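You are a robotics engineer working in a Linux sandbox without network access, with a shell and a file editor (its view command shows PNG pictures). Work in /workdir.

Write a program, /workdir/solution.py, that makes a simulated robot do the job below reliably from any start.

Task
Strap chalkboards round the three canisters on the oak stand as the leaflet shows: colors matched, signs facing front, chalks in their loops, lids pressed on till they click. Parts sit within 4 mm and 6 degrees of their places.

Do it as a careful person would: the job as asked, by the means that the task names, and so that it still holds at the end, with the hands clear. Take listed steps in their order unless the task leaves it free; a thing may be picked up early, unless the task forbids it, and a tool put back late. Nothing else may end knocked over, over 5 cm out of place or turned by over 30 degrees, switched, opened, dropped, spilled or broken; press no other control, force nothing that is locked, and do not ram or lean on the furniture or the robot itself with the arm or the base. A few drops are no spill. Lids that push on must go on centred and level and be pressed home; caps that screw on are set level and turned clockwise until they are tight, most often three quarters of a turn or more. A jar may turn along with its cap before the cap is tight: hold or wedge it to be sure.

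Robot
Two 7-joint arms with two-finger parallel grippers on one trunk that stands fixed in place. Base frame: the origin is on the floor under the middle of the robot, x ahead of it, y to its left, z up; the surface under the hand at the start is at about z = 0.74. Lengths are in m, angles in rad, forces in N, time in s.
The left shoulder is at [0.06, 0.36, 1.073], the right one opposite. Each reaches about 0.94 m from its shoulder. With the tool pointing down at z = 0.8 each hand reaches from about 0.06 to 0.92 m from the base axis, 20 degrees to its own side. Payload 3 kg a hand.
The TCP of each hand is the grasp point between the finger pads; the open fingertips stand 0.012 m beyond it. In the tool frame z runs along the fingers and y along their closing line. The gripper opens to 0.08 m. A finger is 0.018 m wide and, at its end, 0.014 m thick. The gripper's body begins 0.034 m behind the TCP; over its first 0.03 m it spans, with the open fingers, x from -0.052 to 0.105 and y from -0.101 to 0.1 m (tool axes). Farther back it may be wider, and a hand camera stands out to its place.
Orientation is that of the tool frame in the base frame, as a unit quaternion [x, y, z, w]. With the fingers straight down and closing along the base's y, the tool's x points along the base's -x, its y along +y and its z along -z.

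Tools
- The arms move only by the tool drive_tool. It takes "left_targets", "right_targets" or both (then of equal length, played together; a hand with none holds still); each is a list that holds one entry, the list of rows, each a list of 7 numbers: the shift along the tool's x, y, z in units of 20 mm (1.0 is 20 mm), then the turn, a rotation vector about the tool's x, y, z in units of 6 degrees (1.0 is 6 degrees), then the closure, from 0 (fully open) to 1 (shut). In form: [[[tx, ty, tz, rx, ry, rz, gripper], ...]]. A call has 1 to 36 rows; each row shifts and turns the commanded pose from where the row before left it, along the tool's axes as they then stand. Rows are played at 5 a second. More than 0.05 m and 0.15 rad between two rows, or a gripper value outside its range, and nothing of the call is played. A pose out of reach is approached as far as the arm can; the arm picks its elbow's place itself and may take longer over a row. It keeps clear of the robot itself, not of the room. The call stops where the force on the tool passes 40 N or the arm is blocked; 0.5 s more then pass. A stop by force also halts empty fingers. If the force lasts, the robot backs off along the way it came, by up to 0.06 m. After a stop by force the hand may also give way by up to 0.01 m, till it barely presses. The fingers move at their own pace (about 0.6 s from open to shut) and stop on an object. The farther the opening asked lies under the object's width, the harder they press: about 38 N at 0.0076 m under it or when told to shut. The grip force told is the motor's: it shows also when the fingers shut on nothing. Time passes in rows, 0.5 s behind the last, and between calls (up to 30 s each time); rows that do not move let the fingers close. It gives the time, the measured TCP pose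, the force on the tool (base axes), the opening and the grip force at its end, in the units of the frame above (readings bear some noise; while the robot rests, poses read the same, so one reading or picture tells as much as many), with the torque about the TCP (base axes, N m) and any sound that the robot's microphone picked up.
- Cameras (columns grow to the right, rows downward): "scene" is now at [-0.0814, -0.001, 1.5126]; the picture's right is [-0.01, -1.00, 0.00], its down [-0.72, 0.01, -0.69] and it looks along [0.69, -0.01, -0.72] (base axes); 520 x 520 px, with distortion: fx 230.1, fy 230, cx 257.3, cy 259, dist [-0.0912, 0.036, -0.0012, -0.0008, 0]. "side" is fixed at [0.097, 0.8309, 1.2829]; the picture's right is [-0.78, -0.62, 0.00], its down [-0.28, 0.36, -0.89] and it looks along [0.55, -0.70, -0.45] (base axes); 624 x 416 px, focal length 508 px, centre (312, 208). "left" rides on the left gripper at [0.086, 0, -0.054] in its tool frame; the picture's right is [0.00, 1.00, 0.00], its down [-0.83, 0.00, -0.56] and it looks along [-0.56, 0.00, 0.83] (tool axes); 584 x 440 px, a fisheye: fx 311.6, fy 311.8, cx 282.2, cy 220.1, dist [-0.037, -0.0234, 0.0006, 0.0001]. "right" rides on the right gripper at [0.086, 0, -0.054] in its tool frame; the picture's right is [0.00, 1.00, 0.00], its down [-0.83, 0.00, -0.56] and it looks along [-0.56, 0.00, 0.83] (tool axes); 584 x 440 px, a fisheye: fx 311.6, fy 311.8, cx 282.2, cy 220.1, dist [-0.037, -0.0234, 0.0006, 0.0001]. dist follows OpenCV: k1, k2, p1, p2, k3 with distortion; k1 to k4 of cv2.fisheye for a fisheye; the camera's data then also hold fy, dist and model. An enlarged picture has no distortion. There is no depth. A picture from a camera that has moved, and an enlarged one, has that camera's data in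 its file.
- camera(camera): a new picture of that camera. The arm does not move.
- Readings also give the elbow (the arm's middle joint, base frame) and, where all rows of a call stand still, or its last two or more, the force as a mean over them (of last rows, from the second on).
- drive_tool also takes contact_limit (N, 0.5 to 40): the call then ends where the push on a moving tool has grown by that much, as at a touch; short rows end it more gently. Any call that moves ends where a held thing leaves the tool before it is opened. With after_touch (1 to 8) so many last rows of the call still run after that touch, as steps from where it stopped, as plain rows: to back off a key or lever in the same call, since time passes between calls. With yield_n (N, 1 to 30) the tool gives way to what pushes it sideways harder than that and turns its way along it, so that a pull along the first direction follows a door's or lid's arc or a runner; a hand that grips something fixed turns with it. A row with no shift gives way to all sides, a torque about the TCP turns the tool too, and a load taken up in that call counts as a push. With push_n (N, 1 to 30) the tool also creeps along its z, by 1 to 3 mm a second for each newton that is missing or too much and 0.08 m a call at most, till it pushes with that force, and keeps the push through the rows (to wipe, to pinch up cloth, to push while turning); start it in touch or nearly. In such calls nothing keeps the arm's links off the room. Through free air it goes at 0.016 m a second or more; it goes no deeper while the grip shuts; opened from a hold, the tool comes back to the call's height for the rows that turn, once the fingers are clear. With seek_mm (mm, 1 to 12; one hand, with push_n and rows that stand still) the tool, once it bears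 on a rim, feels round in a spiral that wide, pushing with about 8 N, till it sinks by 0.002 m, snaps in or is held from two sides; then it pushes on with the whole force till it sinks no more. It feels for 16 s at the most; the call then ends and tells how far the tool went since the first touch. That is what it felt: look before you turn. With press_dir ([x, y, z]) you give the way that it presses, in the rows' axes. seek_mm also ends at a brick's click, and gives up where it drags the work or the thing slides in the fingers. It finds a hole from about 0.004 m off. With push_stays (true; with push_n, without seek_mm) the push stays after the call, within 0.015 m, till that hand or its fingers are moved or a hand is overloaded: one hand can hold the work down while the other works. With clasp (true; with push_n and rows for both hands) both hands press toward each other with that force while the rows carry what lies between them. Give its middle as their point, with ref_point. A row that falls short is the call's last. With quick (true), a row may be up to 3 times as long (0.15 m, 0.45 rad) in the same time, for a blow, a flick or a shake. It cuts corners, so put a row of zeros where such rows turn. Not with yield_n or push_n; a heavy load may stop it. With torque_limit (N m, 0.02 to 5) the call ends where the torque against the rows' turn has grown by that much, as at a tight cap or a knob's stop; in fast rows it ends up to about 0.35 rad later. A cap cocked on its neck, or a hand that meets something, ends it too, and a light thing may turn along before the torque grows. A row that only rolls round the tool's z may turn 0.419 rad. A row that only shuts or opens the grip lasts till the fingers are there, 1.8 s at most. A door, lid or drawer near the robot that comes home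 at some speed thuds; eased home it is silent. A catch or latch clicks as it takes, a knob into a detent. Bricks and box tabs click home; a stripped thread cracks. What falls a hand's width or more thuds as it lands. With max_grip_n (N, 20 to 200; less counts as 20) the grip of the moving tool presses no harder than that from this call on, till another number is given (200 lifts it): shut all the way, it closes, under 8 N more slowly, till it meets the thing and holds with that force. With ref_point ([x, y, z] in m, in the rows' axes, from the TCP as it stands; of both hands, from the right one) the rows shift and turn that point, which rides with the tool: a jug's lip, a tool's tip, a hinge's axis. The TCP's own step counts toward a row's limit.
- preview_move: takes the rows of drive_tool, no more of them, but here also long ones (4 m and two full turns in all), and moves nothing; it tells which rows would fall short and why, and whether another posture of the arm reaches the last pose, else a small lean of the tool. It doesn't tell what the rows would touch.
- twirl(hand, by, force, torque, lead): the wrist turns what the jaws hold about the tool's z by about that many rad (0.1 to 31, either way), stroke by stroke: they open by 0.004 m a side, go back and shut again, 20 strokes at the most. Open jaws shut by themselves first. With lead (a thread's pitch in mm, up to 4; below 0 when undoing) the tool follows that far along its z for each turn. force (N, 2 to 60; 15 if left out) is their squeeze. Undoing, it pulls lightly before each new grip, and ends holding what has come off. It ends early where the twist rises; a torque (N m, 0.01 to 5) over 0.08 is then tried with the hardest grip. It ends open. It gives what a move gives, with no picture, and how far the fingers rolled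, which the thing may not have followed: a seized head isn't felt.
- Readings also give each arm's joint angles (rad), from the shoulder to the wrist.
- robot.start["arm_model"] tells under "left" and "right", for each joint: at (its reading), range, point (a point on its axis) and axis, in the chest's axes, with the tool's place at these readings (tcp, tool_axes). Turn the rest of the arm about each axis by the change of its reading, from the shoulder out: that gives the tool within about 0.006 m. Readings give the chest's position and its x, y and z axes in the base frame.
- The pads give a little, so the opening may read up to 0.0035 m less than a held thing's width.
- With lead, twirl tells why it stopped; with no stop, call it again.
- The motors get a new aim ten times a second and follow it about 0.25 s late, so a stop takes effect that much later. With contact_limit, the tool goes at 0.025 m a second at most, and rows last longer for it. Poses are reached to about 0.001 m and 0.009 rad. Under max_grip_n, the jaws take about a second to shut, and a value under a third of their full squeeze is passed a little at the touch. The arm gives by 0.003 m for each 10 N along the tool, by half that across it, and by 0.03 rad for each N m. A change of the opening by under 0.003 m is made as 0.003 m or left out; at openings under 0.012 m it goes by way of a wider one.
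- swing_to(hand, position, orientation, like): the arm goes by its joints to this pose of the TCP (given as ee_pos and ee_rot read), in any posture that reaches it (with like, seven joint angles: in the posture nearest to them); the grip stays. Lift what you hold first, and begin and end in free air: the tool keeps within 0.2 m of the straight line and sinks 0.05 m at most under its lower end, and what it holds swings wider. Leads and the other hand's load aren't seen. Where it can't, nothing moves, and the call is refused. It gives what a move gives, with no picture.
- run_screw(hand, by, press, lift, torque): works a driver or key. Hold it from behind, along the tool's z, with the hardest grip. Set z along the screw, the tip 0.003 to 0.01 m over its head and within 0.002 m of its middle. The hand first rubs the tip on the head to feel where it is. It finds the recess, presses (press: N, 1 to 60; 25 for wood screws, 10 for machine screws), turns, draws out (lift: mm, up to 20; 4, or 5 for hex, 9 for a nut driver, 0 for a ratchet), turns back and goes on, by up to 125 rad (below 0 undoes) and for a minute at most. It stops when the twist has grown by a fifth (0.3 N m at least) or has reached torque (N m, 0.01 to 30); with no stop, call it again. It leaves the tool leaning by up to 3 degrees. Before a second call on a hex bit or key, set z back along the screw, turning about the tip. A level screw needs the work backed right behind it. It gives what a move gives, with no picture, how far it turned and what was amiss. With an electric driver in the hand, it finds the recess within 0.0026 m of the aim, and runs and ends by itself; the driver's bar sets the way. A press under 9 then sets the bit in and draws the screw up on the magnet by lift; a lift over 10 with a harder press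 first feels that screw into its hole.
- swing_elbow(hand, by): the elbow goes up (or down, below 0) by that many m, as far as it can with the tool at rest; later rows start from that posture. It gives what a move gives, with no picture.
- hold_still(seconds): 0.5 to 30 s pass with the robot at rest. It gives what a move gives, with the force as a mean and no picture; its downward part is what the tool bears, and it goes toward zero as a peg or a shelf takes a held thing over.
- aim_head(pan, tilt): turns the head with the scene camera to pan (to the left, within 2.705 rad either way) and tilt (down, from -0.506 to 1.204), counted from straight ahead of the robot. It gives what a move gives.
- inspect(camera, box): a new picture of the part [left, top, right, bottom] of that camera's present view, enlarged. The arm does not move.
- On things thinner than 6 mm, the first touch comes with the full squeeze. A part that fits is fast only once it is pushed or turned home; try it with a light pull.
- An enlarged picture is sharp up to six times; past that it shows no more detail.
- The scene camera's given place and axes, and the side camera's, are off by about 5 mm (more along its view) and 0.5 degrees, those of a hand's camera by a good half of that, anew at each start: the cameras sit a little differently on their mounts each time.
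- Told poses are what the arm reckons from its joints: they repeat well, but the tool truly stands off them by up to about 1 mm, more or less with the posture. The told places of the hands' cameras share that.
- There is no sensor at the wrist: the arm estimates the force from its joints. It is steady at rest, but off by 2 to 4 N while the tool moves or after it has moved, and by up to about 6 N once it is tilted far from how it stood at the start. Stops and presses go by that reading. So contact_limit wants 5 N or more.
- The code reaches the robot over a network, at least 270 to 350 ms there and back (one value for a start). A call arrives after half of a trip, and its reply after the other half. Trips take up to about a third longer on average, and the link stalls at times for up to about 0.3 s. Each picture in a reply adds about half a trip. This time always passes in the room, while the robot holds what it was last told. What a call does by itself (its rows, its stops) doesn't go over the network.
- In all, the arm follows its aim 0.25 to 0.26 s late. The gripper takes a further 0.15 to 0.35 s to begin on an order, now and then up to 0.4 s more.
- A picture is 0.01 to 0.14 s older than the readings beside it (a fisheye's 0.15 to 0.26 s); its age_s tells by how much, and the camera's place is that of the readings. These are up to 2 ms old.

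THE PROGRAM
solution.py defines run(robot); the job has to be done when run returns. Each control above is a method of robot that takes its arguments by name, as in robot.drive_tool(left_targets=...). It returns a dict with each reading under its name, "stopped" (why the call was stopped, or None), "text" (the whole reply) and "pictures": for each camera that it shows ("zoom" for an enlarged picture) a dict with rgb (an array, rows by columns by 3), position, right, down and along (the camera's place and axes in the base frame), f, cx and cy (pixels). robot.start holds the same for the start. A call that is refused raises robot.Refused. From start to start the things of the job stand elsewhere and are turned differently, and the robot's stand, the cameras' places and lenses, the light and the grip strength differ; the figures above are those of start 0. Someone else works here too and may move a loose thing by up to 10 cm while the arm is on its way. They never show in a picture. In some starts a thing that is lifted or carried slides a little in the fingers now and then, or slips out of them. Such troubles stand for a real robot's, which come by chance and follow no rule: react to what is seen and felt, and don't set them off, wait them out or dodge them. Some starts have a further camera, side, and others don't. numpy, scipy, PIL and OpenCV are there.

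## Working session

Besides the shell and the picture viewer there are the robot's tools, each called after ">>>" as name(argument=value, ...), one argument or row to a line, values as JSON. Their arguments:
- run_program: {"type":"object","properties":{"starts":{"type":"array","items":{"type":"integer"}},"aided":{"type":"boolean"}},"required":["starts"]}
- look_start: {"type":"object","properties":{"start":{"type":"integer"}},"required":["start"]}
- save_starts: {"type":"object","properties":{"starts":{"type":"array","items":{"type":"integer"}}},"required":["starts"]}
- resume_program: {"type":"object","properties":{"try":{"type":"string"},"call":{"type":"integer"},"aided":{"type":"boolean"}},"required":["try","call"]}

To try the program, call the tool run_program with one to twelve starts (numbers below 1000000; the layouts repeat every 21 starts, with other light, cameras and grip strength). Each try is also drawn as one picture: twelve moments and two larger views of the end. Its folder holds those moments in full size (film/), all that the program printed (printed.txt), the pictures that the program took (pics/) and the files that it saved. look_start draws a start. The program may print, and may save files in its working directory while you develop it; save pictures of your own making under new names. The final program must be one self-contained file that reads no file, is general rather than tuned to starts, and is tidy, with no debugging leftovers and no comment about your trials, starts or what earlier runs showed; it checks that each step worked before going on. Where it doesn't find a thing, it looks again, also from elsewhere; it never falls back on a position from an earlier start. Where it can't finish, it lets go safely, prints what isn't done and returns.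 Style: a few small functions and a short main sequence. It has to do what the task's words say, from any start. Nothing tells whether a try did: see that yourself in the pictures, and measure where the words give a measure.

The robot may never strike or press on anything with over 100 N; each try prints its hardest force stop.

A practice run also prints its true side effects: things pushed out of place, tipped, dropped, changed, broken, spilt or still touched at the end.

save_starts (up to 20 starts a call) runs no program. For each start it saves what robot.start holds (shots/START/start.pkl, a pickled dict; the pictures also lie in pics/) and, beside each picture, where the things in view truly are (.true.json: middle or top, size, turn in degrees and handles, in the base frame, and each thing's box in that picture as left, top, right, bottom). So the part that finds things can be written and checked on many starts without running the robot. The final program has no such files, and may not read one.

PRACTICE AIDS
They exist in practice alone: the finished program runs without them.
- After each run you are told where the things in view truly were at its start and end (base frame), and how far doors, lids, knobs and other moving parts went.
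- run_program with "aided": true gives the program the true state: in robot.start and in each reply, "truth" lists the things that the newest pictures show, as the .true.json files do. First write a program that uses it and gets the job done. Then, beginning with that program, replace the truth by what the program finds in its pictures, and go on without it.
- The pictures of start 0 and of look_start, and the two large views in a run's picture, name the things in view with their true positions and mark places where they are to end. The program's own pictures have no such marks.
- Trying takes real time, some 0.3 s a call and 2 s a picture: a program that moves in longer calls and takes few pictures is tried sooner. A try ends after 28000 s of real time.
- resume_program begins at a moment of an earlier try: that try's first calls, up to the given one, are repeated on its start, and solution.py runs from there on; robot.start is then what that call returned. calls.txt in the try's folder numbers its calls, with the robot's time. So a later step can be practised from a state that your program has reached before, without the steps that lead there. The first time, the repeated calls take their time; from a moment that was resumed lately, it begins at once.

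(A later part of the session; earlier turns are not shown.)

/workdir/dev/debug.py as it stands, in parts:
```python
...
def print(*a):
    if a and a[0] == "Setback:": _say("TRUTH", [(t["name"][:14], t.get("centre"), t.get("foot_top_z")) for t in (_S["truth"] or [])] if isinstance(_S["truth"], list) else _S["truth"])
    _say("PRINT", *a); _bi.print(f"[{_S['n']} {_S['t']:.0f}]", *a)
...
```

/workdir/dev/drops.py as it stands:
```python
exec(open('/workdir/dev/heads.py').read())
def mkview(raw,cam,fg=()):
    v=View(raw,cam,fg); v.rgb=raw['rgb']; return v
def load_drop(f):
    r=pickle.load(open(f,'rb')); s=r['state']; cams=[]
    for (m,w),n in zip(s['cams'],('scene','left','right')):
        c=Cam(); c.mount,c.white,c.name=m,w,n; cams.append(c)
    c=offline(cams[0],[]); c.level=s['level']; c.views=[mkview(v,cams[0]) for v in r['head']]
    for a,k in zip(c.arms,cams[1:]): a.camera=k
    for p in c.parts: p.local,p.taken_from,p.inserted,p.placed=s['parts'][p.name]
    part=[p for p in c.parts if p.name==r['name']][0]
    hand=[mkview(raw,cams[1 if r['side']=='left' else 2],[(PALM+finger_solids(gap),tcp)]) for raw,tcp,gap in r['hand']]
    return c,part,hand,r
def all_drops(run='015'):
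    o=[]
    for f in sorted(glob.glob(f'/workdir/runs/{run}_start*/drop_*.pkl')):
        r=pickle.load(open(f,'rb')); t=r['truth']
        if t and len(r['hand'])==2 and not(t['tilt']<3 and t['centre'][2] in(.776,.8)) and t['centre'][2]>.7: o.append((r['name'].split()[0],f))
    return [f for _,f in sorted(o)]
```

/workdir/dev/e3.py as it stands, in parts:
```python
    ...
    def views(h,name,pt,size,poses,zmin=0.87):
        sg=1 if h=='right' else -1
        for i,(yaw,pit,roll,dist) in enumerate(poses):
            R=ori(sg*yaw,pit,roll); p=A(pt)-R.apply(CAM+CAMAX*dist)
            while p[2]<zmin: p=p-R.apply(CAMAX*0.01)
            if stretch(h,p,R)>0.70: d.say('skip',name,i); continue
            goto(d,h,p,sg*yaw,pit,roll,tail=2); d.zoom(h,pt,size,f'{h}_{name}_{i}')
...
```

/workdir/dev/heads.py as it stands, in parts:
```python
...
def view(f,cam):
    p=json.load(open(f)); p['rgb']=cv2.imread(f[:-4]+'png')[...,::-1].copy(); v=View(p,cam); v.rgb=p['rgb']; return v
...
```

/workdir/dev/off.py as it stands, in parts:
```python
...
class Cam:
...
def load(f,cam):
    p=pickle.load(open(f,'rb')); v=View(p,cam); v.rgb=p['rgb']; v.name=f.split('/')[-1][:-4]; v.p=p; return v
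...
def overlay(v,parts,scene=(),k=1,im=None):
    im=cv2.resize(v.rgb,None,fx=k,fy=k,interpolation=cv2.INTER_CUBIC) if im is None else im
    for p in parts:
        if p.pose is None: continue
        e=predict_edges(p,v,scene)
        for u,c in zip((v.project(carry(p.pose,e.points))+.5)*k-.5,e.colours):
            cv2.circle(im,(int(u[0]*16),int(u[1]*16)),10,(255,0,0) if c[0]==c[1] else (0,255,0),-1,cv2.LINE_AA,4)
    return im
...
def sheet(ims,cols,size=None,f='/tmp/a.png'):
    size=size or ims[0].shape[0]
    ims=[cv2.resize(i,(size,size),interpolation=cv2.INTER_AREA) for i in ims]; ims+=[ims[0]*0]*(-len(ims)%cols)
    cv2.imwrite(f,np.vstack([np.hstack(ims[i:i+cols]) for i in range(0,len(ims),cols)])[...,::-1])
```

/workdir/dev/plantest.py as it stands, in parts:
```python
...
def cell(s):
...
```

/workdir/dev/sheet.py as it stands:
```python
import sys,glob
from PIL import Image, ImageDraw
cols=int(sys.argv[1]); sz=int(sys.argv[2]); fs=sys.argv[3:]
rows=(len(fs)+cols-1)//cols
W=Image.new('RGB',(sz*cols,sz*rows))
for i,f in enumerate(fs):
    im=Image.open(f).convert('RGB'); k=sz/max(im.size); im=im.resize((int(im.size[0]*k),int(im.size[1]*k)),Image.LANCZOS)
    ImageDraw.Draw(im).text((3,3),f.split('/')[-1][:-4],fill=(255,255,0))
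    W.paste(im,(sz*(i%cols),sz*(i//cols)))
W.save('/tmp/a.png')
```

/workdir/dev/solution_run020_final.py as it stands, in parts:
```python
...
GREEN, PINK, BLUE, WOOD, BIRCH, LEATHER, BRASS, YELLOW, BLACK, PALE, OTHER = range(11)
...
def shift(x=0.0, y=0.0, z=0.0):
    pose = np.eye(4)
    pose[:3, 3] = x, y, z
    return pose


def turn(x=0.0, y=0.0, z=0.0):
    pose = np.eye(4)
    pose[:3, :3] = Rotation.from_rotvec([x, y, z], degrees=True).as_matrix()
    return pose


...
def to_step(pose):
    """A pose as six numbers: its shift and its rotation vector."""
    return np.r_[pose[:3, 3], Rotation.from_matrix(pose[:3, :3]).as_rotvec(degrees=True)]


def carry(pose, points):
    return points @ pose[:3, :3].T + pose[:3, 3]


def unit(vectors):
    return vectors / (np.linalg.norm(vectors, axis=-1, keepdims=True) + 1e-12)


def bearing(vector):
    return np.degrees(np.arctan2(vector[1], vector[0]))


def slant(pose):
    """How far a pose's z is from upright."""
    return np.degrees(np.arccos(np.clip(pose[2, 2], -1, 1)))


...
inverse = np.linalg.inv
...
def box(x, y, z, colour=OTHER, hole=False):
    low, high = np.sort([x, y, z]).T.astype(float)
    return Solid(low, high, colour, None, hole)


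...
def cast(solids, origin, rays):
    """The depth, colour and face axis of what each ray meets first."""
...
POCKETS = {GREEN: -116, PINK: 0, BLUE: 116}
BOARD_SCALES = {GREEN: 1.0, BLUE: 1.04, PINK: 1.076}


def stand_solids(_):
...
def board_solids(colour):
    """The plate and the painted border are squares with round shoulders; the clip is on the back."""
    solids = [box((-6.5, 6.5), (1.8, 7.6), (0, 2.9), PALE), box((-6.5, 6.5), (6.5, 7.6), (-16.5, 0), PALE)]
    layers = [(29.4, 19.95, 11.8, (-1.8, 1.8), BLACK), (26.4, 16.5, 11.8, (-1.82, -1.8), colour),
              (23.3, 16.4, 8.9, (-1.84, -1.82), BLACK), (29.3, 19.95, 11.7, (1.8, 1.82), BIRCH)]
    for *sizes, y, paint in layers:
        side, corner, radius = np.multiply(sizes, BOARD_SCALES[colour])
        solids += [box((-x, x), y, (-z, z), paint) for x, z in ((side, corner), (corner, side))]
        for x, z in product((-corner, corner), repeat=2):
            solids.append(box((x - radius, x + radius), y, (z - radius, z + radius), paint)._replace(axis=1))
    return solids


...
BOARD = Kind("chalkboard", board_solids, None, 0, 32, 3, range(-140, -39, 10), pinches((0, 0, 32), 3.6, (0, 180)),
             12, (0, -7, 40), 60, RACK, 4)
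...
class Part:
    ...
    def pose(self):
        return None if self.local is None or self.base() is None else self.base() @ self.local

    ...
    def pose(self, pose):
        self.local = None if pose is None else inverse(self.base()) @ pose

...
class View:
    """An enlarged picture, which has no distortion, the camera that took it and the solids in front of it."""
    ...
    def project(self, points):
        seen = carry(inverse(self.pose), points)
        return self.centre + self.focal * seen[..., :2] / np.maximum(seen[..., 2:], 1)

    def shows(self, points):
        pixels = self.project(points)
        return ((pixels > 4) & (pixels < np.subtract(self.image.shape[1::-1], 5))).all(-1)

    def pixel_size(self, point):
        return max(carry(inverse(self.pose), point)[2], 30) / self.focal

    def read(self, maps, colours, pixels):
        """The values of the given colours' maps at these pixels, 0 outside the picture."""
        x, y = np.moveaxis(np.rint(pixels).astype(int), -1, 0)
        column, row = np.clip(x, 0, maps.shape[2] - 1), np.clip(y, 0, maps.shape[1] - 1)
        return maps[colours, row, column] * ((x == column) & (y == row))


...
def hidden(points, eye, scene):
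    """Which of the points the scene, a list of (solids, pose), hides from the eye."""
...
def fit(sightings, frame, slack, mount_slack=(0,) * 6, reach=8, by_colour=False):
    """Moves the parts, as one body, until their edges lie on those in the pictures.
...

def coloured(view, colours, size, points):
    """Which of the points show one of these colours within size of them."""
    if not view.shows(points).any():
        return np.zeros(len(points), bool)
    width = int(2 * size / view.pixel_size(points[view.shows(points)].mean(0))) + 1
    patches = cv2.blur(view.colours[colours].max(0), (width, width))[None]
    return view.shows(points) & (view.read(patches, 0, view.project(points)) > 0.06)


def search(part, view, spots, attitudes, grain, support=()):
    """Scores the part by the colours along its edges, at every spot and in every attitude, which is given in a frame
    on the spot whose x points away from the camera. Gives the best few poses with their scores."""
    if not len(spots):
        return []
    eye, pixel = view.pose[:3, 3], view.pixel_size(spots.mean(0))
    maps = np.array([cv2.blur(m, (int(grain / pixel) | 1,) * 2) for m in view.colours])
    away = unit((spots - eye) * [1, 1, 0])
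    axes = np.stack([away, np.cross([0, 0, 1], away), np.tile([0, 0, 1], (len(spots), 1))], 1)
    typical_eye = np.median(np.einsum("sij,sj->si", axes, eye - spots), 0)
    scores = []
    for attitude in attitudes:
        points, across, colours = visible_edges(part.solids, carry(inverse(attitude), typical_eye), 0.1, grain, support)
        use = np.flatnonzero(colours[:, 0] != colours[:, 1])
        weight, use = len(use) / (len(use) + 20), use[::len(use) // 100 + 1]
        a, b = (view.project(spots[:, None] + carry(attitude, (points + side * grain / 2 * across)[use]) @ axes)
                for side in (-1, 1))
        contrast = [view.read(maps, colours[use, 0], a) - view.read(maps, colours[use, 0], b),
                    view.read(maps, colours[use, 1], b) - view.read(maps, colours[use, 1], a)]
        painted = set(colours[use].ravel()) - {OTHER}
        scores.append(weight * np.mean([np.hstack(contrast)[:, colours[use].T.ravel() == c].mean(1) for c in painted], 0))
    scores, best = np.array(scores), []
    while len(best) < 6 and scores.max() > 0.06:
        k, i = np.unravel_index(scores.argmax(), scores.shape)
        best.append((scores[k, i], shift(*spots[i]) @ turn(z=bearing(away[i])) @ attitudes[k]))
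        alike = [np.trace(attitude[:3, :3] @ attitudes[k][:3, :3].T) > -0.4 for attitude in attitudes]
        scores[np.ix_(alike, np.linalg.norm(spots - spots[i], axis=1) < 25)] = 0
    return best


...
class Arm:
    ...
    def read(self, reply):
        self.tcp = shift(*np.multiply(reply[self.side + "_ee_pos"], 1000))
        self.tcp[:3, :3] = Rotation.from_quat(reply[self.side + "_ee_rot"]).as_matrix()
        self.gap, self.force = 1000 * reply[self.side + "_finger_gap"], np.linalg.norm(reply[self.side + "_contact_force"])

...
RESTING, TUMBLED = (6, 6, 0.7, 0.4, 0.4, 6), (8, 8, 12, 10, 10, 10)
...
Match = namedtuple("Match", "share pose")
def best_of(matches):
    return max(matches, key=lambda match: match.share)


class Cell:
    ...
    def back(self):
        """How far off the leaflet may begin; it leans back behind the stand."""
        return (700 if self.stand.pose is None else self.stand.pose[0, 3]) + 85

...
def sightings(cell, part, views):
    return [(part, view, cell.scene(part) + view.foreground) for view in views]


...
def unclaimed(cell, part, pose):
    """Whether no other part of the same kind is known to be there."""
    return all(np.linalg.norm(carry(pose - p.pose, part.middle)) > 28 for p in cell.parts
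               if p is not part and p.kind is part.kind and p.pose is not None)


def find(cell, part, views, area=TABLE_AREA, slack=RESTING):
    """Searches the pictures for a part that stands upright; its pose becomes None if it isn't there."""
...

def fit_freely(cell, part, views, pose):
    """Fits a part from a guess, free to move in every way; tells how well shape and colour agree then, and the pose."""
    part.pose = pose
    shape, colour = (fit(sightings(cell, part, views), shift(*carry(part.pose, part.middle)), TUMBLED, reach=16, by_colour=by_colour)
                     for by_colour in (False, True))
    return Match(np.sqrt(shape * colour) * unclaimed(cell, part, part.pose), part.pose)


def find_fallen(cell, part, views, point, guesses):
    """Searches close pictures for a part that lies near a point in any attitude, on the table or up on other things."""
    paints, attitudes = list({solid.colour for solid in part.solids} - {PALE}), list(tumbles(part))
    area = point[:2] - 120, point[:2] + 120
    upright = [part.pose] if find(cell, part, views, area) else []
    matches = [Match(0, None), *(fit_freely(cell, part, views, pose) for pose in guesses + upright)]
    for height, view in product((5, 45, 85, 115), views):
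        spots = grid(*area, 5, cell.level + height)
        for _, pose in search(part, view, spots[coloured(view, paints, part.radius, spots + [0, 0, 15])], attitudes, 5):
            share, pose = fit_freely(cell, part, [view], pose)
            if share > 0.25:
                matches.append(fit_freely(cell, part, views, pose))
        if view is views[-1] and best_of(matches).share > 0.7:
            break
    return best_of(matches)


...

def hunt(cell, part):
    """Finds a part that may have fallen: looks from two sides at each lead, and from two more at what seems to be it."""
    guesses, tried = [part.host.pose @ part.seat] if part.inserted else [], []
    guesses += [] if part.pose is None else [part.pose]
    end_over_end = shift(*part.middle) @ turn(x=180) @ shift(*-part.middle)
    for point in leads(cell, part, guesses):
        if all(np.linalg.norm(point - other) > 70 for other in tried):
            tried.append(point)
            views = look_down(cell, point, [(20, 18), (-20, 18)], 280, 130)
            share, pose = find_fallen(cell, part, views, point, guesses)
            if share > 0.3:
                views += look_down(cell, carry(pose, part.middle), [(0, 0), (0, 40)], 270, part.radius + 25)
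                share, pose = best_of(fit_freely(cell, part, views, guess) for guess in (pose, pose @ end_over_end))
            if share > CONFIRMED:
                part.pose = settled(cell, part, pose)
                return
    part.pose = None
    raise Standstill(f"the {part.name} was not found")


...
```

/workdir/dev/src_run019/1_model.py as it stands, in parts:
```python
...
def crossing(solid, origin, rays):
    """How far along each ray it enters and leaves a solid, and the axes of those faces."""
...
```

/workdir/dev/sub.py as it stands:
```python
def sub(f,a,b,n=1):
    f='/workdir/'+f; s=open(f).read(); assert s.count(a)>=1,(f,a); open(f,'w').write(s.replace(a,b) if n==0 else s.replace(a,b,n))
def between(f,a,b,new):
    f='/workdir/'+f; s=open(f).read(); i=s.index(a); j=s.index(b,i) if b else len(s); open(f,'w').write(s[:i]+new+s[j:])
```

```bash
cd /workdir; cat dev/off.py | head -60; cat > /tmp/b2.py <<'E'
exec(open('/workdir/dev/drops.py').read())
# face views at the first pick of each board
import collections
ims=collections.defaultdict(list)
for run in sorted(glob.glob('/workdir/runs/019_start*'))+sorted(glob.glob('/workdir/runs/014_start*')):
    f=open(run+'/fits.pkl','rb')
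    while 1:
        try: r=pickle.load(f)
        except EOFError: break
        if r['kind']=='chalkboard' and len(r['views'])==2 and r['share']>.7:
            n,raw,_=r['views'][0]; cam=Cam(); cam.mount,cam.white=r['mount'],r['white']
            raw=dict(raw,rgb=cv2.imread(f'{run}/v/{n}.png')[...,::-1].copy()); v=View(raw,cam)
            g=np.arange(-40,40,.25); X,Z=np.meshgrid(g,-g); P=np.stack([X,0*X-1.8,Z],-1)
            eye=carry(inverse(r['after']),v.pose[:3,3])
            if eye[1]>0: continue
            px=v.project(carry(r['after'],P)).astype(np.float32)
            ims[r['colour']].append(cv2.remap(raw['rgb'],px[...,0],px[...,1],cv2.INTER_CUBIC))
print({k:len(v) for k,v in ims.items()})
M={k:np.mean(v,0) for k,v in ims.items()}; pickle.dump(M,open('/tmp/faces.pkl','wb'))
cv2.imwrite('/tmp/a.png',np.vstack([np.hstack([M[k] for k in range(3)]),np.hstack([ims[k][0] for k in range(3)])])[...,::-1])
E
OMP_NUM_THREADS=1 python3 /tmp/b2.py
```

```text
import sys,pickle,json,glob,time
exec(open('/workdir/src/1_model.py').read()+open('/workdir/src/2_vision.py').read())
np.set_printoptions(precision=2,suppress=True,linewidth=160)
class Cam:
    def __init__(s,m=None): s.white=np.array([160,159,150.]); s.mount=np.eye(4) if m is None else from_step(np.r_[m[:3]*1e3,np.degrees(m[3:])])
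def load(f,cam):
    p=pickle.load(open(f,'rb')); v=View(p,cam); v.rgb=p['rgb']; v.name=f.split('/')[-1][:-4]; v.p=p; return v
PAL=[(0,255,0),(255,0,255),(0,128,255),(255,200,0),(200,160,160),(255,60,0),(255,255,0),(200,255,100),(0,255,255),(255,255,255),(255,0,0)]
def overlay(v,parts,scene=(),k=1,im=None):
    im=cv2.resize(v.rgb,None,fx=k,fy=k,interpolation=cv2.INTER_CUBIC) if im is None else im
    for p in parts:
        if p.pose is None: continue
        e=predict_edges(p,v,scene)
        for u,c in zip((v.project(carry(p.pose,e.points))+.5)*k-.5,e.colours):
            cv2.circle(im,(int(u[0]*16),int(u[1]*16)),10,(255,0,0) if c[0]==c[1] else (0,255,0),-1,cv2.LINE_AA,4)
    return im
def classes(v):
    m=v.colours; return (np.array(PAL,np.uint8)[m.argmax(0)]*m.max(0)[...,None]).astype(np.uint8)
def sheet(ims,cols,size=None,f='/tmp/a.png'):
    size=size or ims[0].shape[0]
    ims=[cv2.resize(i,(size,size),interpolation=cv2.INTER_AREA) for i in ims]; ims+=[ims[0]*0]*(-len(ims)%cols)
    cv2.imwrite(f,np.vstack([np.hstack(ims[i:i+cols]) for i in range(0,len(ims),cols)])[...,::-1])
{0: 20, 1: 20, 2: 22}[ WARN:0@2.573] global loadsave.cpp:1063 imwrite_ Unsupported depth image for selected encoder is fallbacked to CV_8U.
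```

View /tmp/a.png

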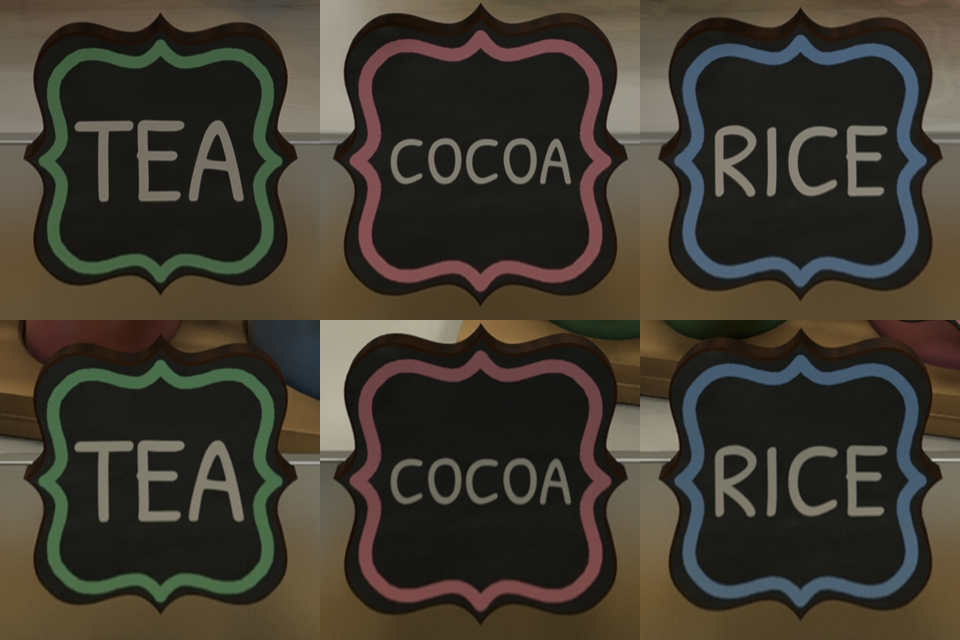

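```bash
cd /workdir; cat > /tmp/b3.py <<'E'
import pickle,numpy as np,cv2,itertools
M=pickle.load(open('/tmp/faces.pkl','rb'))
for k in range(3):
    w=M[k].min(2); lo,hi=np.quantile(w[100:220,70:250],[.3,.95]); w=np.clip((w-lo)/(hi-lo),0,1); w=np.roll(w,0)
    w[:110]=0; w[210:]=0; w[:,:68]=0; w[:,253:]=0
    rots=[cv2.GaussianBlur(np.ascontiguousarray(np.rot90(w,i)),(0,0),3) for i in (1,2,3)]
    res=[]
    for a,b in [(6,n) for n in (16,24,32,48,64)]+[(n,6) for n in (16,24,32,48)]:
        s=cv2.blur(w,(a,b))-np.max([cv2.blur(r,(a,b)) for r in rots],0); y,x=np.unravel_index(s.argmax(),s.shape)
        res.append((round(float(s.max()),2),((x-a/2)*.25-40,(x+a/2)*.25-40),(40-(y+b/2)*.25,40-(y-b/2)*.25)))
    print(k); [print('  ',r) for r in res]
E
python3 /tmp/b3.py
```

```text
0
   (0.97, (np.float64(17.75), np.float64(19.25)), (np.float64(-5.5), np.float64(-1.5)))
   (0.96, (np.float64(17.5), np.float64(19.0)), (np.float64(-5.5), np.float64(0.5)))
   (0.93, (np.float64(16.5), np.float64(18.0)), (np.float64(-3.0), np.float64(5.0)))
   (0.79, (np.float64(17.0), np.float64(18.5)), (np.float64(-6.5), np.float64(5.5)))
   (0.81, (np.float64(-5.25), np.float64(-3.75)), (np.float64(-7.5), np.float64(8.5)))
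   (0.96, (np.float64(-15.5), np.float64(-11.5)), (np.float64(8.0), np.float64(9.5)))
   (0.95, (np.float64(-17.0), np.float64(-11.0)), (np.float64(8.0), np.float64(9.5)))
   (0.92, (np.float64(-18.0), np.float64(-10.0)), (np.float64(8.0), np.float64(9.5)))
   (0.73, (np.float64(-18.75), np.float64(-6.75)), (np.float64(8.0), np.float64(9.5)))
1
   (0.85, (np.float64(16.5), np.float64(18.0)), (np.float64(-1.5), np.float64(2.5)))
   (0.71, (np.float64(16.5), np.float64(18.0)), (np.float64(-2.5), np.float64(3.5)))
   (0.59, (np.float64(12.5), np.float64(14.0)), (np.float64(-4.0), np.float64(4.0)))
   (0.41, (np.float64(12.5), np.float64(14.0)), (np.float64(-7.5), np.float64(4.5)))
   (0.31, (np.float64(12.5), np.float64(14.0)), (np.float64(-11.5), np.float64(4.5)))
   (0.81, (np.float64(16.0), np.float64(20.0)), (np.float64(-1.75), np.float64(-0.25)))
   (0.67, (np.float64(15.75), np.float64(21.75)), (np.float64(-1.75), np.float64(-0.25)))
   (0.59, (np.float64(12.75), np.float64(20.75)), (np.float64(-1.75), np.float64(-0.25)))
   (0.39, (np.float64(12.5), np.float64(24.5)), (np.float64(-1.75), np.float64(-0.25)))
2
   (0.96, (np.float64(-21.0), np.float64(-19.5)), (np.float64(1.5), np.float64(5.5)))
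   (0.93, (np.float64(-21.0), np.float64(-19.5)), (np.float64(0.25), np.float64(6.25)))
   (0.86, (np.float64(-21.0), np.float64(-19.5)), (np.float64(-1.5), np.float64(6.5)))
   (0.87, (np.float64(-21.0), np.float64(-19.5)), (np.float64(-5.75), np.float64(6.25)))
   (0.76, (np.float64(-21.0), np.float64(-19.5)), (np.float64(-9.0), np.float64(7.0)))
   (0.91, (np.float64(14.75), np.float64(18.75)), (np.float64(6.75), np.float64(8.25)))
   (0.8, (np.float64(-21.25), np.float64(-15.25)), (np.float64(-4.0), np.float64(-2.5)))
   (0.68, (np.float64(13.75), np.float64(21.75)), (np.float64(6.75), np.float64(8.25)))
   (0.48, (np.float64(12.0), np.float64(24.0)), (np.float64(6.75), np.float64(8.25)))
```

```bash
cd /workdir; cat > dev/falltest.py <<'E'
# falltest.py from to : find_fallen on the recorded falls of run 015
exec(open('/workdir/dev/drops.py').read())
fs=all_drops(); ims=[]
for i in range(int(sys.argv[1]),int(sys.argv[2])):
    c,p,hand,r=load_drop(fs[i]); t=r['truth']; ctr=np.array(t['centre'])*1e3
    for q in c.parts:
        if q is not p and q.kind is p.kind and not q.placed and q.taken_from is not None: q.pose=None
    p.pose=None; t0=time.process_time()
    share,pose=find_fallen(c,p,hand,ctr+[25,-20,0],[])
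    if pose is not None and 'verify' in globals(): share,pose=verify(c,p,hand,pose)
    p.pose=pose
    print(i,r['name'],'share %.2f'%share,'cpu %.0f'%(time.process_time()-t0),'true',t['yaw'],t['tilt'],*(() if pose is None else ('got %.0f %.0f'%(bearing(pose[:2,0]),slant(pose)),'off',(carry(pose,p.middle)-ctr).round(1))),flush=True)
    v=hand[0]; px=v.project(ctr); s=int(70/v.pixel_size(ctr))
    im=cv2.getRectSubPix(overlay(v,[p],k=2),(4*s,4*s),tuple(map(float,2*px))); ims.append(cv2.resize(im,(330,330),interpolation=cv2.INTER_AREA))
sheet(ims,4,f='/tmp/f%s.png'%sys.argv[1])
E
export OMP_NUM_THREADS=1; (python3 dev/falltest.py 15 21 > /tmp/o1 2>&1 &  python3 dev/falltest.py 21 27 > /tmp/o2 2>&1; wait); cat /tmp/o1 /tmp/o2
```

```text
Still running in the background as job /tmp/bash_jobs.1000/c1fca850c2d6 (pid 7345).
```

```bash
cat /tmp/o1 /tmp/o2
```

```text
15 chalkboard (pink) share 0.00 cpu 126 true 51.0 101
16 chalkboard (blue) share 0.00 cpu 126 true -39.0 100
17 chalkboard (blue) share 0.00 cpu 123 true -101.0 90
18 chalkboard (blue) share 0.00 cpu 131 true -89.0 7
21 chalkboard (pink) share 0.80 cpu 38 true -81.0 102 got -81 102 off [ 0.1 -1.5 -0.5]
22 chalkboard (blue) share 0.81 cpu 40 true -88.0 69 got -88 69 off [-0.1 -1.  -1.4]
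23 chalkboard (green) share 0.00 cpu 133 true -88.0 7
24 chalkboard (pink) share 0.81 cpu 43 true -96.0 72 got 175 88 off [-0.8  0.5  0.9]
25 chalkboard (blue) share 0.00 cpu 135 true -92.0 73
26 chalkboard (blue) share 0.82 cpu 43 true -133.0 87 got -133 87 off [0.5 1.7 0.6]
```

```bash
cd /workdir; kill -- -$(cat /tmp/bash_jobs.1000/c1fca850c2d6/pid); cat dev/sub.py; cat > /tmp/e.py <<'E'
exec(open('/workdir/dev/sub.py').read())
sub('1_model','''BOARD_SCALES = {GREEN: 1.0, BLUE: 1.04, PINK: 1.076}
''','''BOARD_SCALES = {GREEN: 1.0, BLUE: 1.04, PINK: 1.076}
STROKES = {GREEN: ((-17, -11), (7.6, 10)), PINK: ((16.4, 18), (-1.5, 2.5)), BLUE: ((-21.3, -19.1), (0, 6))}
''')
sub('1_model','''    """The plate and the painted border are squares with round shoulders; the clip is on the back."""
    solids = [box((-6.5, 6.5), (1.8, 7.6), (0, 2.9), PALE), box((-6.5, 6.5), (6.5, 7.6), (-16.5, 0), PALE)]
''','''    """The plate and the painted border are squares with round shoulders. The clip on the back and one stroke
    of the lettering on the front tell which way is up."""
    solids = [box((-6.5, 6.5), (1.8, 7.6), (0, 2.9), PALE), box((-6.5, 6.5), (6.5, 7.6), (-16.5, 0), PALE),
              box(STROKES[colour][0], (-1.86, -1.84), STROKES[colour][1], PALE)]
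''')
sub('2_vision','''def coloured(view''','''def likeness(part, view, scene):
    """How well the picture has the colours that the part should show, each colour counting about the same."""
    eye, spread = carry(inverse(part.pose), view.pose[:3, 3]), np.random.default_rng(0).uniform(0.15, 0.85, (120, 3))
    rays = unit(np.concatenate([s.low + spread * (s.high - s.low) for s in part.solids]) - eye)
    depth, colours, _ = cast(part.solids, eye, rays)
    points = carry(part.pose, eye + rays * np.minimum(depth, 1e4)[:, None])
    seen = (colours != OTHER) & view.shows(points) & ~hidden(points, view.pose[:3, 3], scene)
    weights = 1 / (np.bincount(colours, seen)[colours] + 30) * seen
    return weights @ view.read(view.colours, colours, view.project(points)) / max(weights.sum(), 0.5)


def coloured(view''')
between('5_find','def fit_freely','def find_fallen','''def fit_freely(cell, part, views, pose):
    """Fits a part from a guess, free to move in every way; tells how well shape and colour agree then, and the pose."""
    part.pose, seen = pose, sightings(cell, part, views)
    for _ in range(2):
        shape = fit(seen, shift(*carry(part.pose, part.middle)), TUMBLED, reach=16)
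    colour = np.mean([likeness(*sighting) for sighting in seen])
    print("   ff %.2f %.2f"%(shape,colour),carry(part.pose,part.middle),round(slant(part.pose))) if len(views)>1 and shape>.35 and 'VERB' in globals() else 0
    return Match(np.sqrt(shape * colour) * unclaimed(cell, part, part.pose), part.pose)


def best_way_round(cell, part, views, pose):
    """The best match among the ways round in which a part looks much the same."""
    ways = [turn(y=quarter) for quarter in range(0, 360, 90)] if part.kind is BOARD else [np.eye(4), turn(x=180)]
    return best_of(fit_freely(cell, part, views, pose @ shift(*part.middle * [0, 0, 1]) @ way @ shift(*part.middle * [0, 0, -1])) for way in ways)


''')
E
python3 /tmp/e.py; sed -i "s/if pose is not None and 'verify' in globals(): share,pose=verify(c,p,hand,pose)/if pose is not None: share,pose=best_way_round(c,p,hand,pose)/; s/^fs=all_drops(); ims=\[\]/fs=all_drops(); ims=[]\nif len(sys.argv)>3: VERB=1/" dev/falltest.py
export OMP_NUM_THREADS=1; (timeout 500 python3 dev/falltest.py 15 19 v > /tmp/o1 2>&1 &  timeout 500 python3 dev/falltest.py 22 26 v > /tmp/o2 2>&1; wait); cat /tmp/o1 /tmp/o2
```

```text
def sub(f,a,b,n=1):
    f='/workdir/'+f; s=open(f).read(); assert s.count(a)>=1,(f,a); open(f,'w').write(s.replace(a,b) if n==0 else s.replace(a,b,n))
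def between(f,a,b,new):
    f='/workdir/'+f; s=open(f).read(); i=s.index(a); j=s.index(b,i) if b else len(s); open(f,'w').write(s[:i]+new+s[j:])
15 chalkboard (pink) share 0.00 cpu 119 true 51.0 101
16 chalkboard (blue) share 0.00 cpu 118 true -39.0 100
17 chalkboard (blue) share 0.00 cpu 125 true -101.0 90
Traceback (most recent call last):
  File "/workdir/dev/falltest.py", line 11, in <module>
    if pose is not None: share,pose=best_way_round(c,p,hand,pose)
                                    ^^^^^^^^^^^^^^
NameError: name 'best_way_round' is not definedTraceback (most recent call last):
  File "/tmp/e.py", line 2, in <module>
    sub('1_model','''BOARD_SCALES = {GREEN: 1.0, BLUE: 1.04, PINK: 1.076}
    ~~~^^^^^^^^^^^^^^^^^^^^^^^^^^^^^^^^^^^^^^^^^^^^^^^^^^^^^^^^^^^^^^^^^^
    ''','''BOARD_SCALES = {GREEN: 1.0, BLUE: 1.04, PINK: 1.076}
    ^^^^^^^^^^^^^^^^^^^^^^^^^^^^^^^^^^^^^^^^^^^^^^^^^^^^^^^^^^^
    STROKES = {GREEN: ((-17, -11), (7.6, 10)), PINK: ((16.4, 18), (-1.5, 2.5)), BLUE: ((-21.3, -19.1), (0, 6))}
    ^^^^^^^^^^^^^^^^^^^^^^^^^^^^^^^^^^^^^^^^^^^^^^^^^^^^^^^^^^^^^^^^^^^^^^^^^^^^^^^^^^^^^^^^^^^^^^^^^^^^^^^^^^^
    ''')
    ^^^^
  File "<string>", line 2, in sub
FileNotFoundError: [Errno 2] No such file or directory: '/workdir/1_model'
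```

```bash
cd /workdir; cat > dev/sub.py <<'E'
def _p(f): return '/workdir/'+f if '/' in f else f'/workdir/src/{f}.py'
def sub(f,a,b,n=1):
    f=_p(f); s=open(f).read(); assert s.count(a)>=1,(f,a); open(f,'w').write(s.replace(a,b) if n==0 else s.replace(a,b,n))
def between(f,a,b,new):
    f=_p(f); s=open(f).read(); i=s.index(a); j=s.index(b,i) if b else len(s); open(f,'w').write(s[:i]+new+s[j:])
E
python3 /tmp/e.py && export OMP_NUM_THREADS=1 && (timeout 500 python3 dev/falltest.py 15 19 v > /tmp/o1 2>&1 &  timeout 500 python3 dev/falltest.py 22 26 v > /tmp/o2 2>&1; wait); cat /tmp/o1 /tmp/o2
```

```text
   ff 0.40 0.17 [816.9  140.2  773.84] 26
   ff 0.55 0.98 [708.78 160.67 752.63] 104
   ff 0.55 0.99 [708.7  160.65 752.7 ] 104
   ff 0.36 0.81 [708.73 160.84 753.77] 76
   ff 0.46 0.85 [705.81 161.57 740.95] 85
15 chalkboard (pink) share 0.74 cpu 47 true 51.0 101 got 51 104 off [-0.3  0.7 -1.3]
16 chalkboard (blue) share 0.46 cpu 150 true -39.0 100 got 144 41 off [102.2 -46.4  29.7]
17 chalkboard (blue) share 0.31 cpu 159 true -101.0 90 got 53 132 off [ 58.1 -64.5  40. ]
   ff 0.39 0.46 [ 733.6  -240.08  784.05] 73
   ff 0.37 0.71 [ 711.6  -121.49  845.4 ] 47
   ff 0.43 0.25 [ 674.26 -129.37  883.5 ] 45
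22 chalkboard (blue) share 0.43 cpu 159 true -88.0 69 got -64 131 off [30.9 54.7 97. ]
   ff 0.36 0.20 [750.41   2.66 773.77] 77
23 chalkboard (green) share 0.31 cpu 166 true -88.0 7 got 130 35 off [ 75.8 -37.7  17. ]
   ff 0.48 0.20 [738.57 -75.03 880.17] 60
24 chalkboard (pink) share 0.40 cpu 165 true -96.0 72 got 112 72 off [ 63.6 -64.9  63.1]
```

```bash
cd /workdir; cat > /tmp/e.py <<'E'
exec(open('/workdir/dev/sub.py').read())
sub('2_vision','''        painted = set(colours[use].ravel()) - {OTHER}
        scores.append(weight * np.mean([np.hstack(contrast)[:, colours[use].T.ravel() == c].mean(1) for c in painted], 0))
''','''        scores.append(weight * np.hstack(contrast) @ balance(colours[use].T.ravel(), 4))
''')
sub('2_vision','''def likeness(''','''def balance(colours, few):
    """Weights for an average in which each colour counts about the same, unless it has only few samples."""
    weights = (colours != OTHER) / (np.bincount(colours)[colours] + few)
    return weights / max(weights.sum(), 0.5)


def likeness(''')
sub('2_vision','''    seen = (colours != OTHER) & view.shows(points) & ~hidden(points, view.pose[:3, 3], scene)
    weights = 1 / (np.bincount(colours, seen)[colours] + 30) * seen
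    return weights @ view.read(view.colours, colours, view.project(points)) / max(weights.sum(), 0.5)
''','''    colours[~view.shows(points) | hidden(points, view.pose[:3, 3], scene)] = OTHER
    return view.read(view.colours, colours, view.project(points)) @ balance(colours, 30)
''')
sub('2_vision',"should show, each colour counting about the same.","should show.")
E
python3 /tmp/e.py; export OMP_NUM_THREADS=1; (timeout 500 python3 -m cProfile -o /tmp/prof dev/falltest.py 16 18 v > /tmp/o1 2>&1 &  timeout 500 python3 dev/falltest.py 22 25 v > /tmp/o2 2>&1; wait); cat /tmp/o1 /tmp/o2; python3 -c "
import pstats; pstats.Stats('/tmp/prof').sort_stats('cumtime').print_stats(22)" | cut -c1-120 | tail -26
```

```text
   ff 0.38 0.82 [ 665.6  -106.99  735.15] 128
   ff 0.43 0.91 [ 673.96 -109.13  756.6 ] 22
   ff 0.42 0.91 [ 673.98 -109.11  756.48] 22
   ff 0.53 0.90 [ 672.57 -108.55  730.8 ] 90
   ff 0.58 0.99 [ 669.91 -113.21  743.06] 126
   ff 0.48 0.90 [ 674.41 -108.71  727.82] 83
16 chalkboard (blue) share 0.76 cpu 161 true -39.0 100 got -42 126 off [ 2.9  2.8 -9.9]
   ff 0.58 0.88 [ 582.76 -141.63  739.05] 92
   ff 0.57 0.88 [ 582.77 -141.66  738.68] 91
   ff 0.52 0.89 [ 582.8  -141.64  739.21] 103
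   ff 0.70 0.96 [ 583.54 -141.87  744.62] 94
   ff 0.51 0.89 [ 583.79 -144.88  730.21] 60
17 chalkboard (blue) share 0.82 cpu 44 true -101.0 90 got -102 94 off [ 0.5 -0.9 -0.4]
   ff 0.80 0.95 [ 675.86 -176.96  750.65] 69
   ff 0.78 0.81 [ 675.86 -176.97  750.65] 111
   ff 0.77 0.80 [ 675.86 -176.97  750.65] 91
   ff 0.77 0.81 [ 675.86 -176.97  750.65] 89
   ff 0.79 0.95 [ 675.86 -176.96  750.65] 69
   ff 0.77 0.80 [ 675.86 -176.97  750.65] 89
   ff 0.78 0.81 [ 675.86 -176.97  750.64] 111
   ff 0.77 0.80 [ 675.86 -176.97  750.65] 91
22 chalkboard (blue) share 0.87 cpu 50 true -88.0 69 got -88 69 off [-0.1 -1.  -1.4]
   ff 0.37 0.15 [709.28  18.36 814.95] 57
23 chalkboard (green) share 0.47 cpu 150 true -88.0 7 got -112 55 off [ 83.  -21.7  18.5]
   ff 0.79 0.79 [687.16   1.51 751.92] 88
   ff 0.79 0.80 [687.16   1.51 751.92] 92
   ff 0.79 0.80 [687.16   1.51 751.92] 92
   ff 0.80 0.96 [687.16   1.51 751.91] 72
   ff 0.79 0.79 [687.16   1.51 751.92] 88
   ff 0.79 0.82 [687.16   1.51 751.92] 108
24 chalkboard (pink) share 0.87 cpu 47 true -96.0 72 got -96 72 off [-0.8  0.5  0.9]

   ncalls  tottime  percall  cumtime  percall filename:lineno(function)
    381/1    0.023    0.000  207.207  207.207 {built-in method builtins.exec}
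        1    0.002    0.002  207.207  207.207 dev/falltest.py:1(<module>)
        2    0.002    0.001  200.770  100.385 <string>:939(find_fallen)
       14    1.008    0.072  154.145   11.010 <string>:496(search)
     5732    1.718    0.000  139.943    0.024 <string>:143(visible_edges)
    18062    5.555    0.000  117.191    0.006 <string>:103(cast)
   203031   21.255    0.000  111.342    0.001 <string>:88(crossing)
  1026316   80.063    0.000   80.063    0.000 {method 'reduce' of 'numpy.ufunc' objects}
       91    0.005    0.000   51.778    0.569 <string>:923(fit_freely)
      183    0.217    0.001   47.395    0.259 <string>:431(fit)
      490    0.037    0.000   44.463    0.091 <string>:396(predict_edges)
   208915    0.117    0.000   38.699    0.000 {method 'max' of 'numpy.ndarray' objects}
   209867    0.102    0.000   38.661    0.000 {method 'min' of 'numpy.ndarray' objects}
    23990   25.747    0.001   30.125    0.001 <string>:375(read)
  1129204    0.441    0.000   28.332    0.000 <string>:145(<genexpr>)
  1280202    9.986    0.000   27.934    0.000 <string>:120(contours)
    15726    5.288    0.000   21.026    0.001 <string>:511(<genexpr>)
    14164    9.323    0.001   15.763    0.001 <string>:364(project)
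      612    0.195    0.000    9.405    0.015 <string>:386(hidden)
```

```bash
cd /workdir; cat > /tmp/e.py <<'E'
exec(open('/workdir/dev/sub.py').read())
between('1_model','def crossing','def contours','''def crossing(solid, origin, rays):
    """How far along each ray it enters and leaves each axis's bounds of a solid. Origins and rays are columns."""
    start, half = origin - (solid.low + solid.high)[:, None] / 2, (solid.high - solid.low)[:, None] / 2
    middle, reach = -start / rays, half / np.abs(rays)
    if solid.axis is not None:
        across = [0, 3 - solid.axis]
        start, way = start[across], rays[across]
        square = (way * way).sum(0)
        middle[across] = -(start * way).sum(0) / square
        spare = middle[0] ** 2 - ((start * start).sum(0) - half[0] ** 2) / square
        reach[across] = np.where(spare > 0, np.sqrt(np.abs(spare)), -1e6)
    return middle - reach, middle + reach


def cast(solids, origin, rays):
    """The depth, colour and face axis of what each ray meets first."""
    origin, rays = np.atleast_2d(origin).T.copy(), np.where(np.abs(rays) < 1e-7, 1e-7, rays).T.copy()
    holes = [(s.colour, *crossing(s, origin, rays)) for s in solids if s.hole]
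    holes = [(lining, near.max(0), far.min(0), far.argmin(0)) for lining, near, far in holes]
    depth, colours, faces = (np.full(rays.shape[1], start) for start in (np.inf, OTHER, 0))
    for solid in (s for s in solids if not s.hole):
        near, far = crossing(solid, origin, rays)
        enter, leave, colour = near.max(0), far.min(0), solid.colour
        face = np.where(near[0] == enter, 0, 2 - (near[1] == enter))
        for lining, start, end, wall in holes:
            within = (start - 1e-6 <= enter) & (enter < end)
            enter, face = np.where(within, end, enter), np.where(within, wall, face)
            colour = np.where(within, lining, colour)
        hit = (enter < leave - 1e-6) & (leave > 0) & (enter < depth)
        depth, colours, faces = np.where(hit, enter, depth), np.where(hit, colour, colours), np.where(hit, face, faces)
    return depth, colours, faces


''')
E
cp -r src /tmp/src_before; python3 /tmp/e.py; cat > /tmp/t.py <<'E'
import time,numpy as np
A={};B={}
exec(open('/tmp/src_before/1_model.py').read(),A); exec(open('/workdir/src/1_model.py').read(),B)
rng=np.random.default_rng(1)
for name in('board_solids','canister_solids','strap_solids'):
  for org in (np.array([100,-150,200.]),rng.normal(0,100,(3000,3))):
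    rays=A['unit'](rng.normal(0,25,(3000,3))-org); o=[]
    for M in(A,B):
        s=M[name](0); t=time.process_time()
        for _ in range(20): r=M['cast'](s,org,rays)
        o.append(r); print(name,'%.1f ms'%((time.process_time()-t)*50),end=' ')
    print([np.allclose(a,b) for a,b in zip(*o)])
E
OMP_NUM_THREADS=1 python3 /tmp/t.py
```

```text
board_solids 8.3 ms board_solids 1.9 ms [True, True, True]
board_solids 8.6 ms board_solids 2.0 ms [True, True, True]
canister_solids 1.6 ms canister_solids 0.5 ms [True, True, True]
canister_solids 1.7 ms canister_solids 0.5 ms [True, True, True]
strap_solids 1.8 ms strap_solids 0.5 ms [True, True, True]
strap_solids 1.9 ms strap_solids 0.6 ms [True, True, True]
```

```bash
cd /workdir; export OMP_NUM_THREADS=1; (timeout 560 python3 dev/falltest.py 15 19 > /tmp/o1 2>&1 &  timeout 560 python3 dev/falltest.py 23 27 > /tmp/o2 2>&1; wait); cat /tmp/o1 /tmp/o2; python3 dev/sheet.py 1 1320 /tmp/f15.png; python3 -c "
import cv2,numpy as np
cv2.imwrite('/tmp/a.png',np.vstack([cv2.imread('/tmp/f15.png'),cv2.imread('/tmp/f23.png')]))"
```

```text
15 chalkboard (pink) share 0.73 cpu 26 true 51.0 101 got 51 104 off [-0.2  0.7 -1.4]
16 chalkboard (blue) share 0.76 cpu 71 true -39.0 100 got -42 126 off [ 2.9  2.8 -9.9]
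17 chalkboard (blue) share 0.82 cpu 20 true -101.0 90 got -102 94 off [ 0.5 -0.9 -0.4]
18 chalkboard (blue) share 0.39 cpu 65 true -89.0 7 got 16 86 off [-14.2 -58.2 102.6]
23 chalkboard (green) share 0.47 cpu 77 true -88.0 7 got -112 55 off [ 83.  -21.7  18.5]
24 chalkboard (pink) share 0.87 cpu 23 true -96.0 72 got -96 72 off [-0.8  0.5  0.9]
25 chalkboard (blue) share 0.64 cpu 70 true -92.0 73 got -92 76 off [-0.4  0.5  0.8]
26 chalkboard (blue) share 0.88 cpu 25 true -133.0 87 got -133 87 off [0.5 1.7 0.6]
```

View /tmp/a.png

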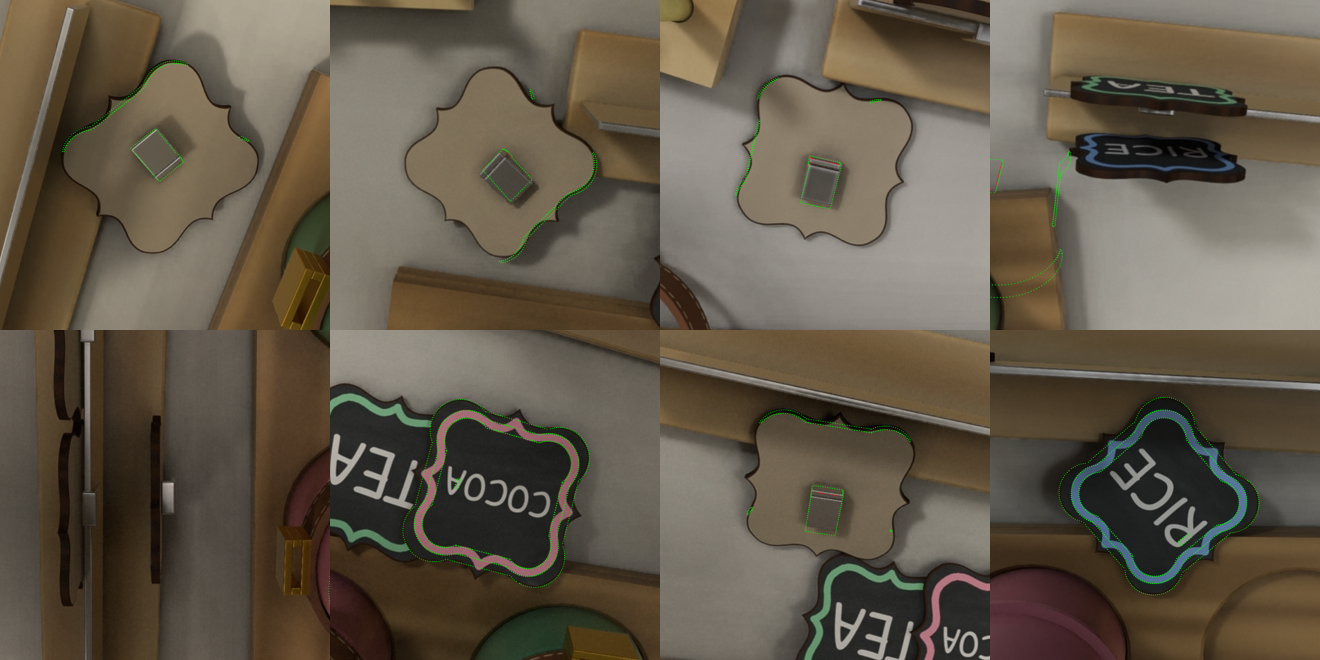

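```bash
cd /workdir; cat > /tmp/e.py <<'E'
exec(open('/workdir/dev/sub.py').read())
sub('1_model','(29.3, 19.95, 11.7, (1.8, 1.82), BIRCH)','(29.4, 19.95, 11.8, (1.8, 1.82), BIRCH)')
sub('5_find','product((5, 45, 85, 115), views)','product((5, 25, 50, 85, 115), views)')
sub('5_find','''    guesses, tried = [part.host.pose @ part.seat] if part.inserted else [], []
    guesses += [] if part.pose is None else [part.pose]
    end_over_end = shift(*part.middle) @ turn(x=180) @ shift(*-part.middle)
''','''    guesses, tried = likely_poses(cell, part), []
''')
sub('5_find','''best_of(fit_freely(cell, part, views, guess) for guess in (pose, pose @ end_over_end))''','best_way_round(cell, part, views, pose)')
sub('5_find','def hunt(','''def likely_poses(cell, part):
    """Its place, if the part was put there, and where the head camera sees it, which can't tell how far off that is."""
    poses = [part.host.pose @ part.seat] if part.inserted else []
    if part.pose is not None:
        sight = unit(part.pose[:3, 3] - cell.views[0].pose[:3, 3])
        poses += [shift(*depth * sight) @ part.pose for depth in (0, -14, 14, -28, 28, 42)]
    return poses


def hunt(''')
sub('dev/falltest.py',"""    share,pose=find_fallen(c,p,hand,ctr+[25,-20,0],[])""","""    find(c,p,c.views); print('   head',p.pose is not None and (carry(p.pose,p.middle)-ctr).round()); p.inserted=False
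    share,pose=find_fallen(c,p,hand,ctr+[25,-20,0],likely_poses(c,p))""")
E
python3 /tmp/e.py; export OMP_NUM_THREADS=1; (timeout 560 python3 dev/falltest.py 15 21 > /tmp/o1 2>&1 &  timeout 560 python3 dev/falltest.py 21 27 > /tmp/o2 2>&1; wait); cat /tmp/o1 /tmp/o2
```

```text
   head False
15 chalkboard (pink) share 0.85 cpu 22 true 51.0 101 got 51 101 off [ 0.   0.4 -2. ]
   head False
16 chalkboard (blue) share 0.80 cpu 23 true -39.0 100 got -39 100 off [ 1.   0.  -1.5]
   head False
17 chalkboard (blue) share 0.86 cpu 22 true -101.0 90 got -100 89 off [ 0.1 -0.6  0.6]
   head False
18 chalkboard (blue) share 0.36 cpu 95 true -89.0 7 got 68 94 off [  7.9  17.6 117.8]
   head False
19 chalkboard (blue) share 0.79 cpu 26 true -72.0 90 got -73 91 off [ 1.8 -0.4 -0.1]
   head False
20 chalkboard (blue) share 0.77 cpu 25 true -82.0 74 got -81 73 off [-0.8  1.   1.5]
   head [-41.  -2.  54.]
21 chalkboard (pink) share 0.86 cpu 24 true -81.0 102 got -81 102 off [ 0.1 -1.5 -0.5]
   head False
22 chalkboard (blue) share 0.85 cpu 23 true -88.0 69 got -88 69 off [-0.1 -1.  -1.4]
   head False
23 chalkboard (green) share 0.30 cpu 99 true -88.0 7 got 21 114 off [-66.1  45.6  53. ]
   head False
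24 chalkboard (pink) share 0.86 cpu 25 true -96.0 72 got -96 72 off [-0.8  0.5  0.9]
   head False
25 chalkboard (blue) share 0.73 cpu 96 true -92.0 73 got -92 72 off [-1.1  0.6  0.2]
   head False
26 chalkboard (blue) share 0.87 cpu 25 true -133.0 87 got -133 87 off [0.5 1.7 0.6]
```

```bash
cd /workdir; cat > /tmp/b4.py <<'E'
exec(open('/workdir/dev/drops.py').read())
fs=all_drops(); ims=[]
for i in (18,23):
    c,p,hand,r=load_drop(fs[i]); t=r['truth']; ctr=np.array(t['centre'])*1e3
    print(i,t,to_step(p.taken_from))
    for v in [max(c.views,key=lambda v:-np.linalg.norm(v.project(ctr)-v.centre*0-np.array(v.rgb.shape[:2])/2))]+hand:
        px=v.project(ctr); s=int(90/v.pixel_size(ctr))
        ims.append(cv2.resize(cv2.getRectSubPix(v.rgb,(2*s,2*s),tuple(map(float,px))),(330,330),interpolation=cv2.INTER_CUBIC))
    for dz,dy in product((-12,),(-20,-10,0,10,20,30)):
        m=fit_freely(c,p,hand,p.taken_from@shift(0,dy,dz)); print(dy,'%.2f'%m.share,(m.pose[:3,3]-ctr).round(1),slant(m.pose).round())
sheet(ims,3)
E
OMP_NUM_THREADS=1 python3 /tmp/b4.py
```

```text
18 {'name': 'blue bordered chalkboard', 'centre': [0.622, -0.088, 0.789], 'size': [0.071, 0.01, 0.071], 'yaw': -89.0, 'tilt': 7, 'foot_top_z': [0.75, 0.829]} [590.57  15.16 800.45   0.55  -0.63 -89.97]
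-20 0.15 [-54.9 115.5   2.6] 3.0
-10 0.23 [-50.1  97.9   4.4] 11.0
0 0.15 [-26.6 103.5  -6.9] 4.0
10 0.13 [-28.4 106.    1.3] 3.0
20 0.21 [-7.7 93.7 18.5] 15.0
30 0.15 [  0.9 117.9 -13.5] 8.0
23 {'name': 'green bordered chalkboard', 'centre': [0.645, 0.052, 0.788], 'size': [0.069, 0.01, 0.069], 'yaw': -88.0, 'tilt': 7, 'foot_top_z': [0.75, 0.826]} [609.95 -55.23 800.06   0.56  -0.95 -90.37]
-20 0.20 [ -52.6 -110.5    6. ] 11.0
-10 0.00 [ -40.  -107.7    3.2] 2.0
0 0.02 [ -31.3 -109.6   -7.4] 3.0
10 0.00 [-30.3 -99.2  15.5] 9.0
20 0.20 [ -6.2 -98.1  -2.3] 10.0
30 0.00 [  -1.5 -122.    -4.2] 9.0
```

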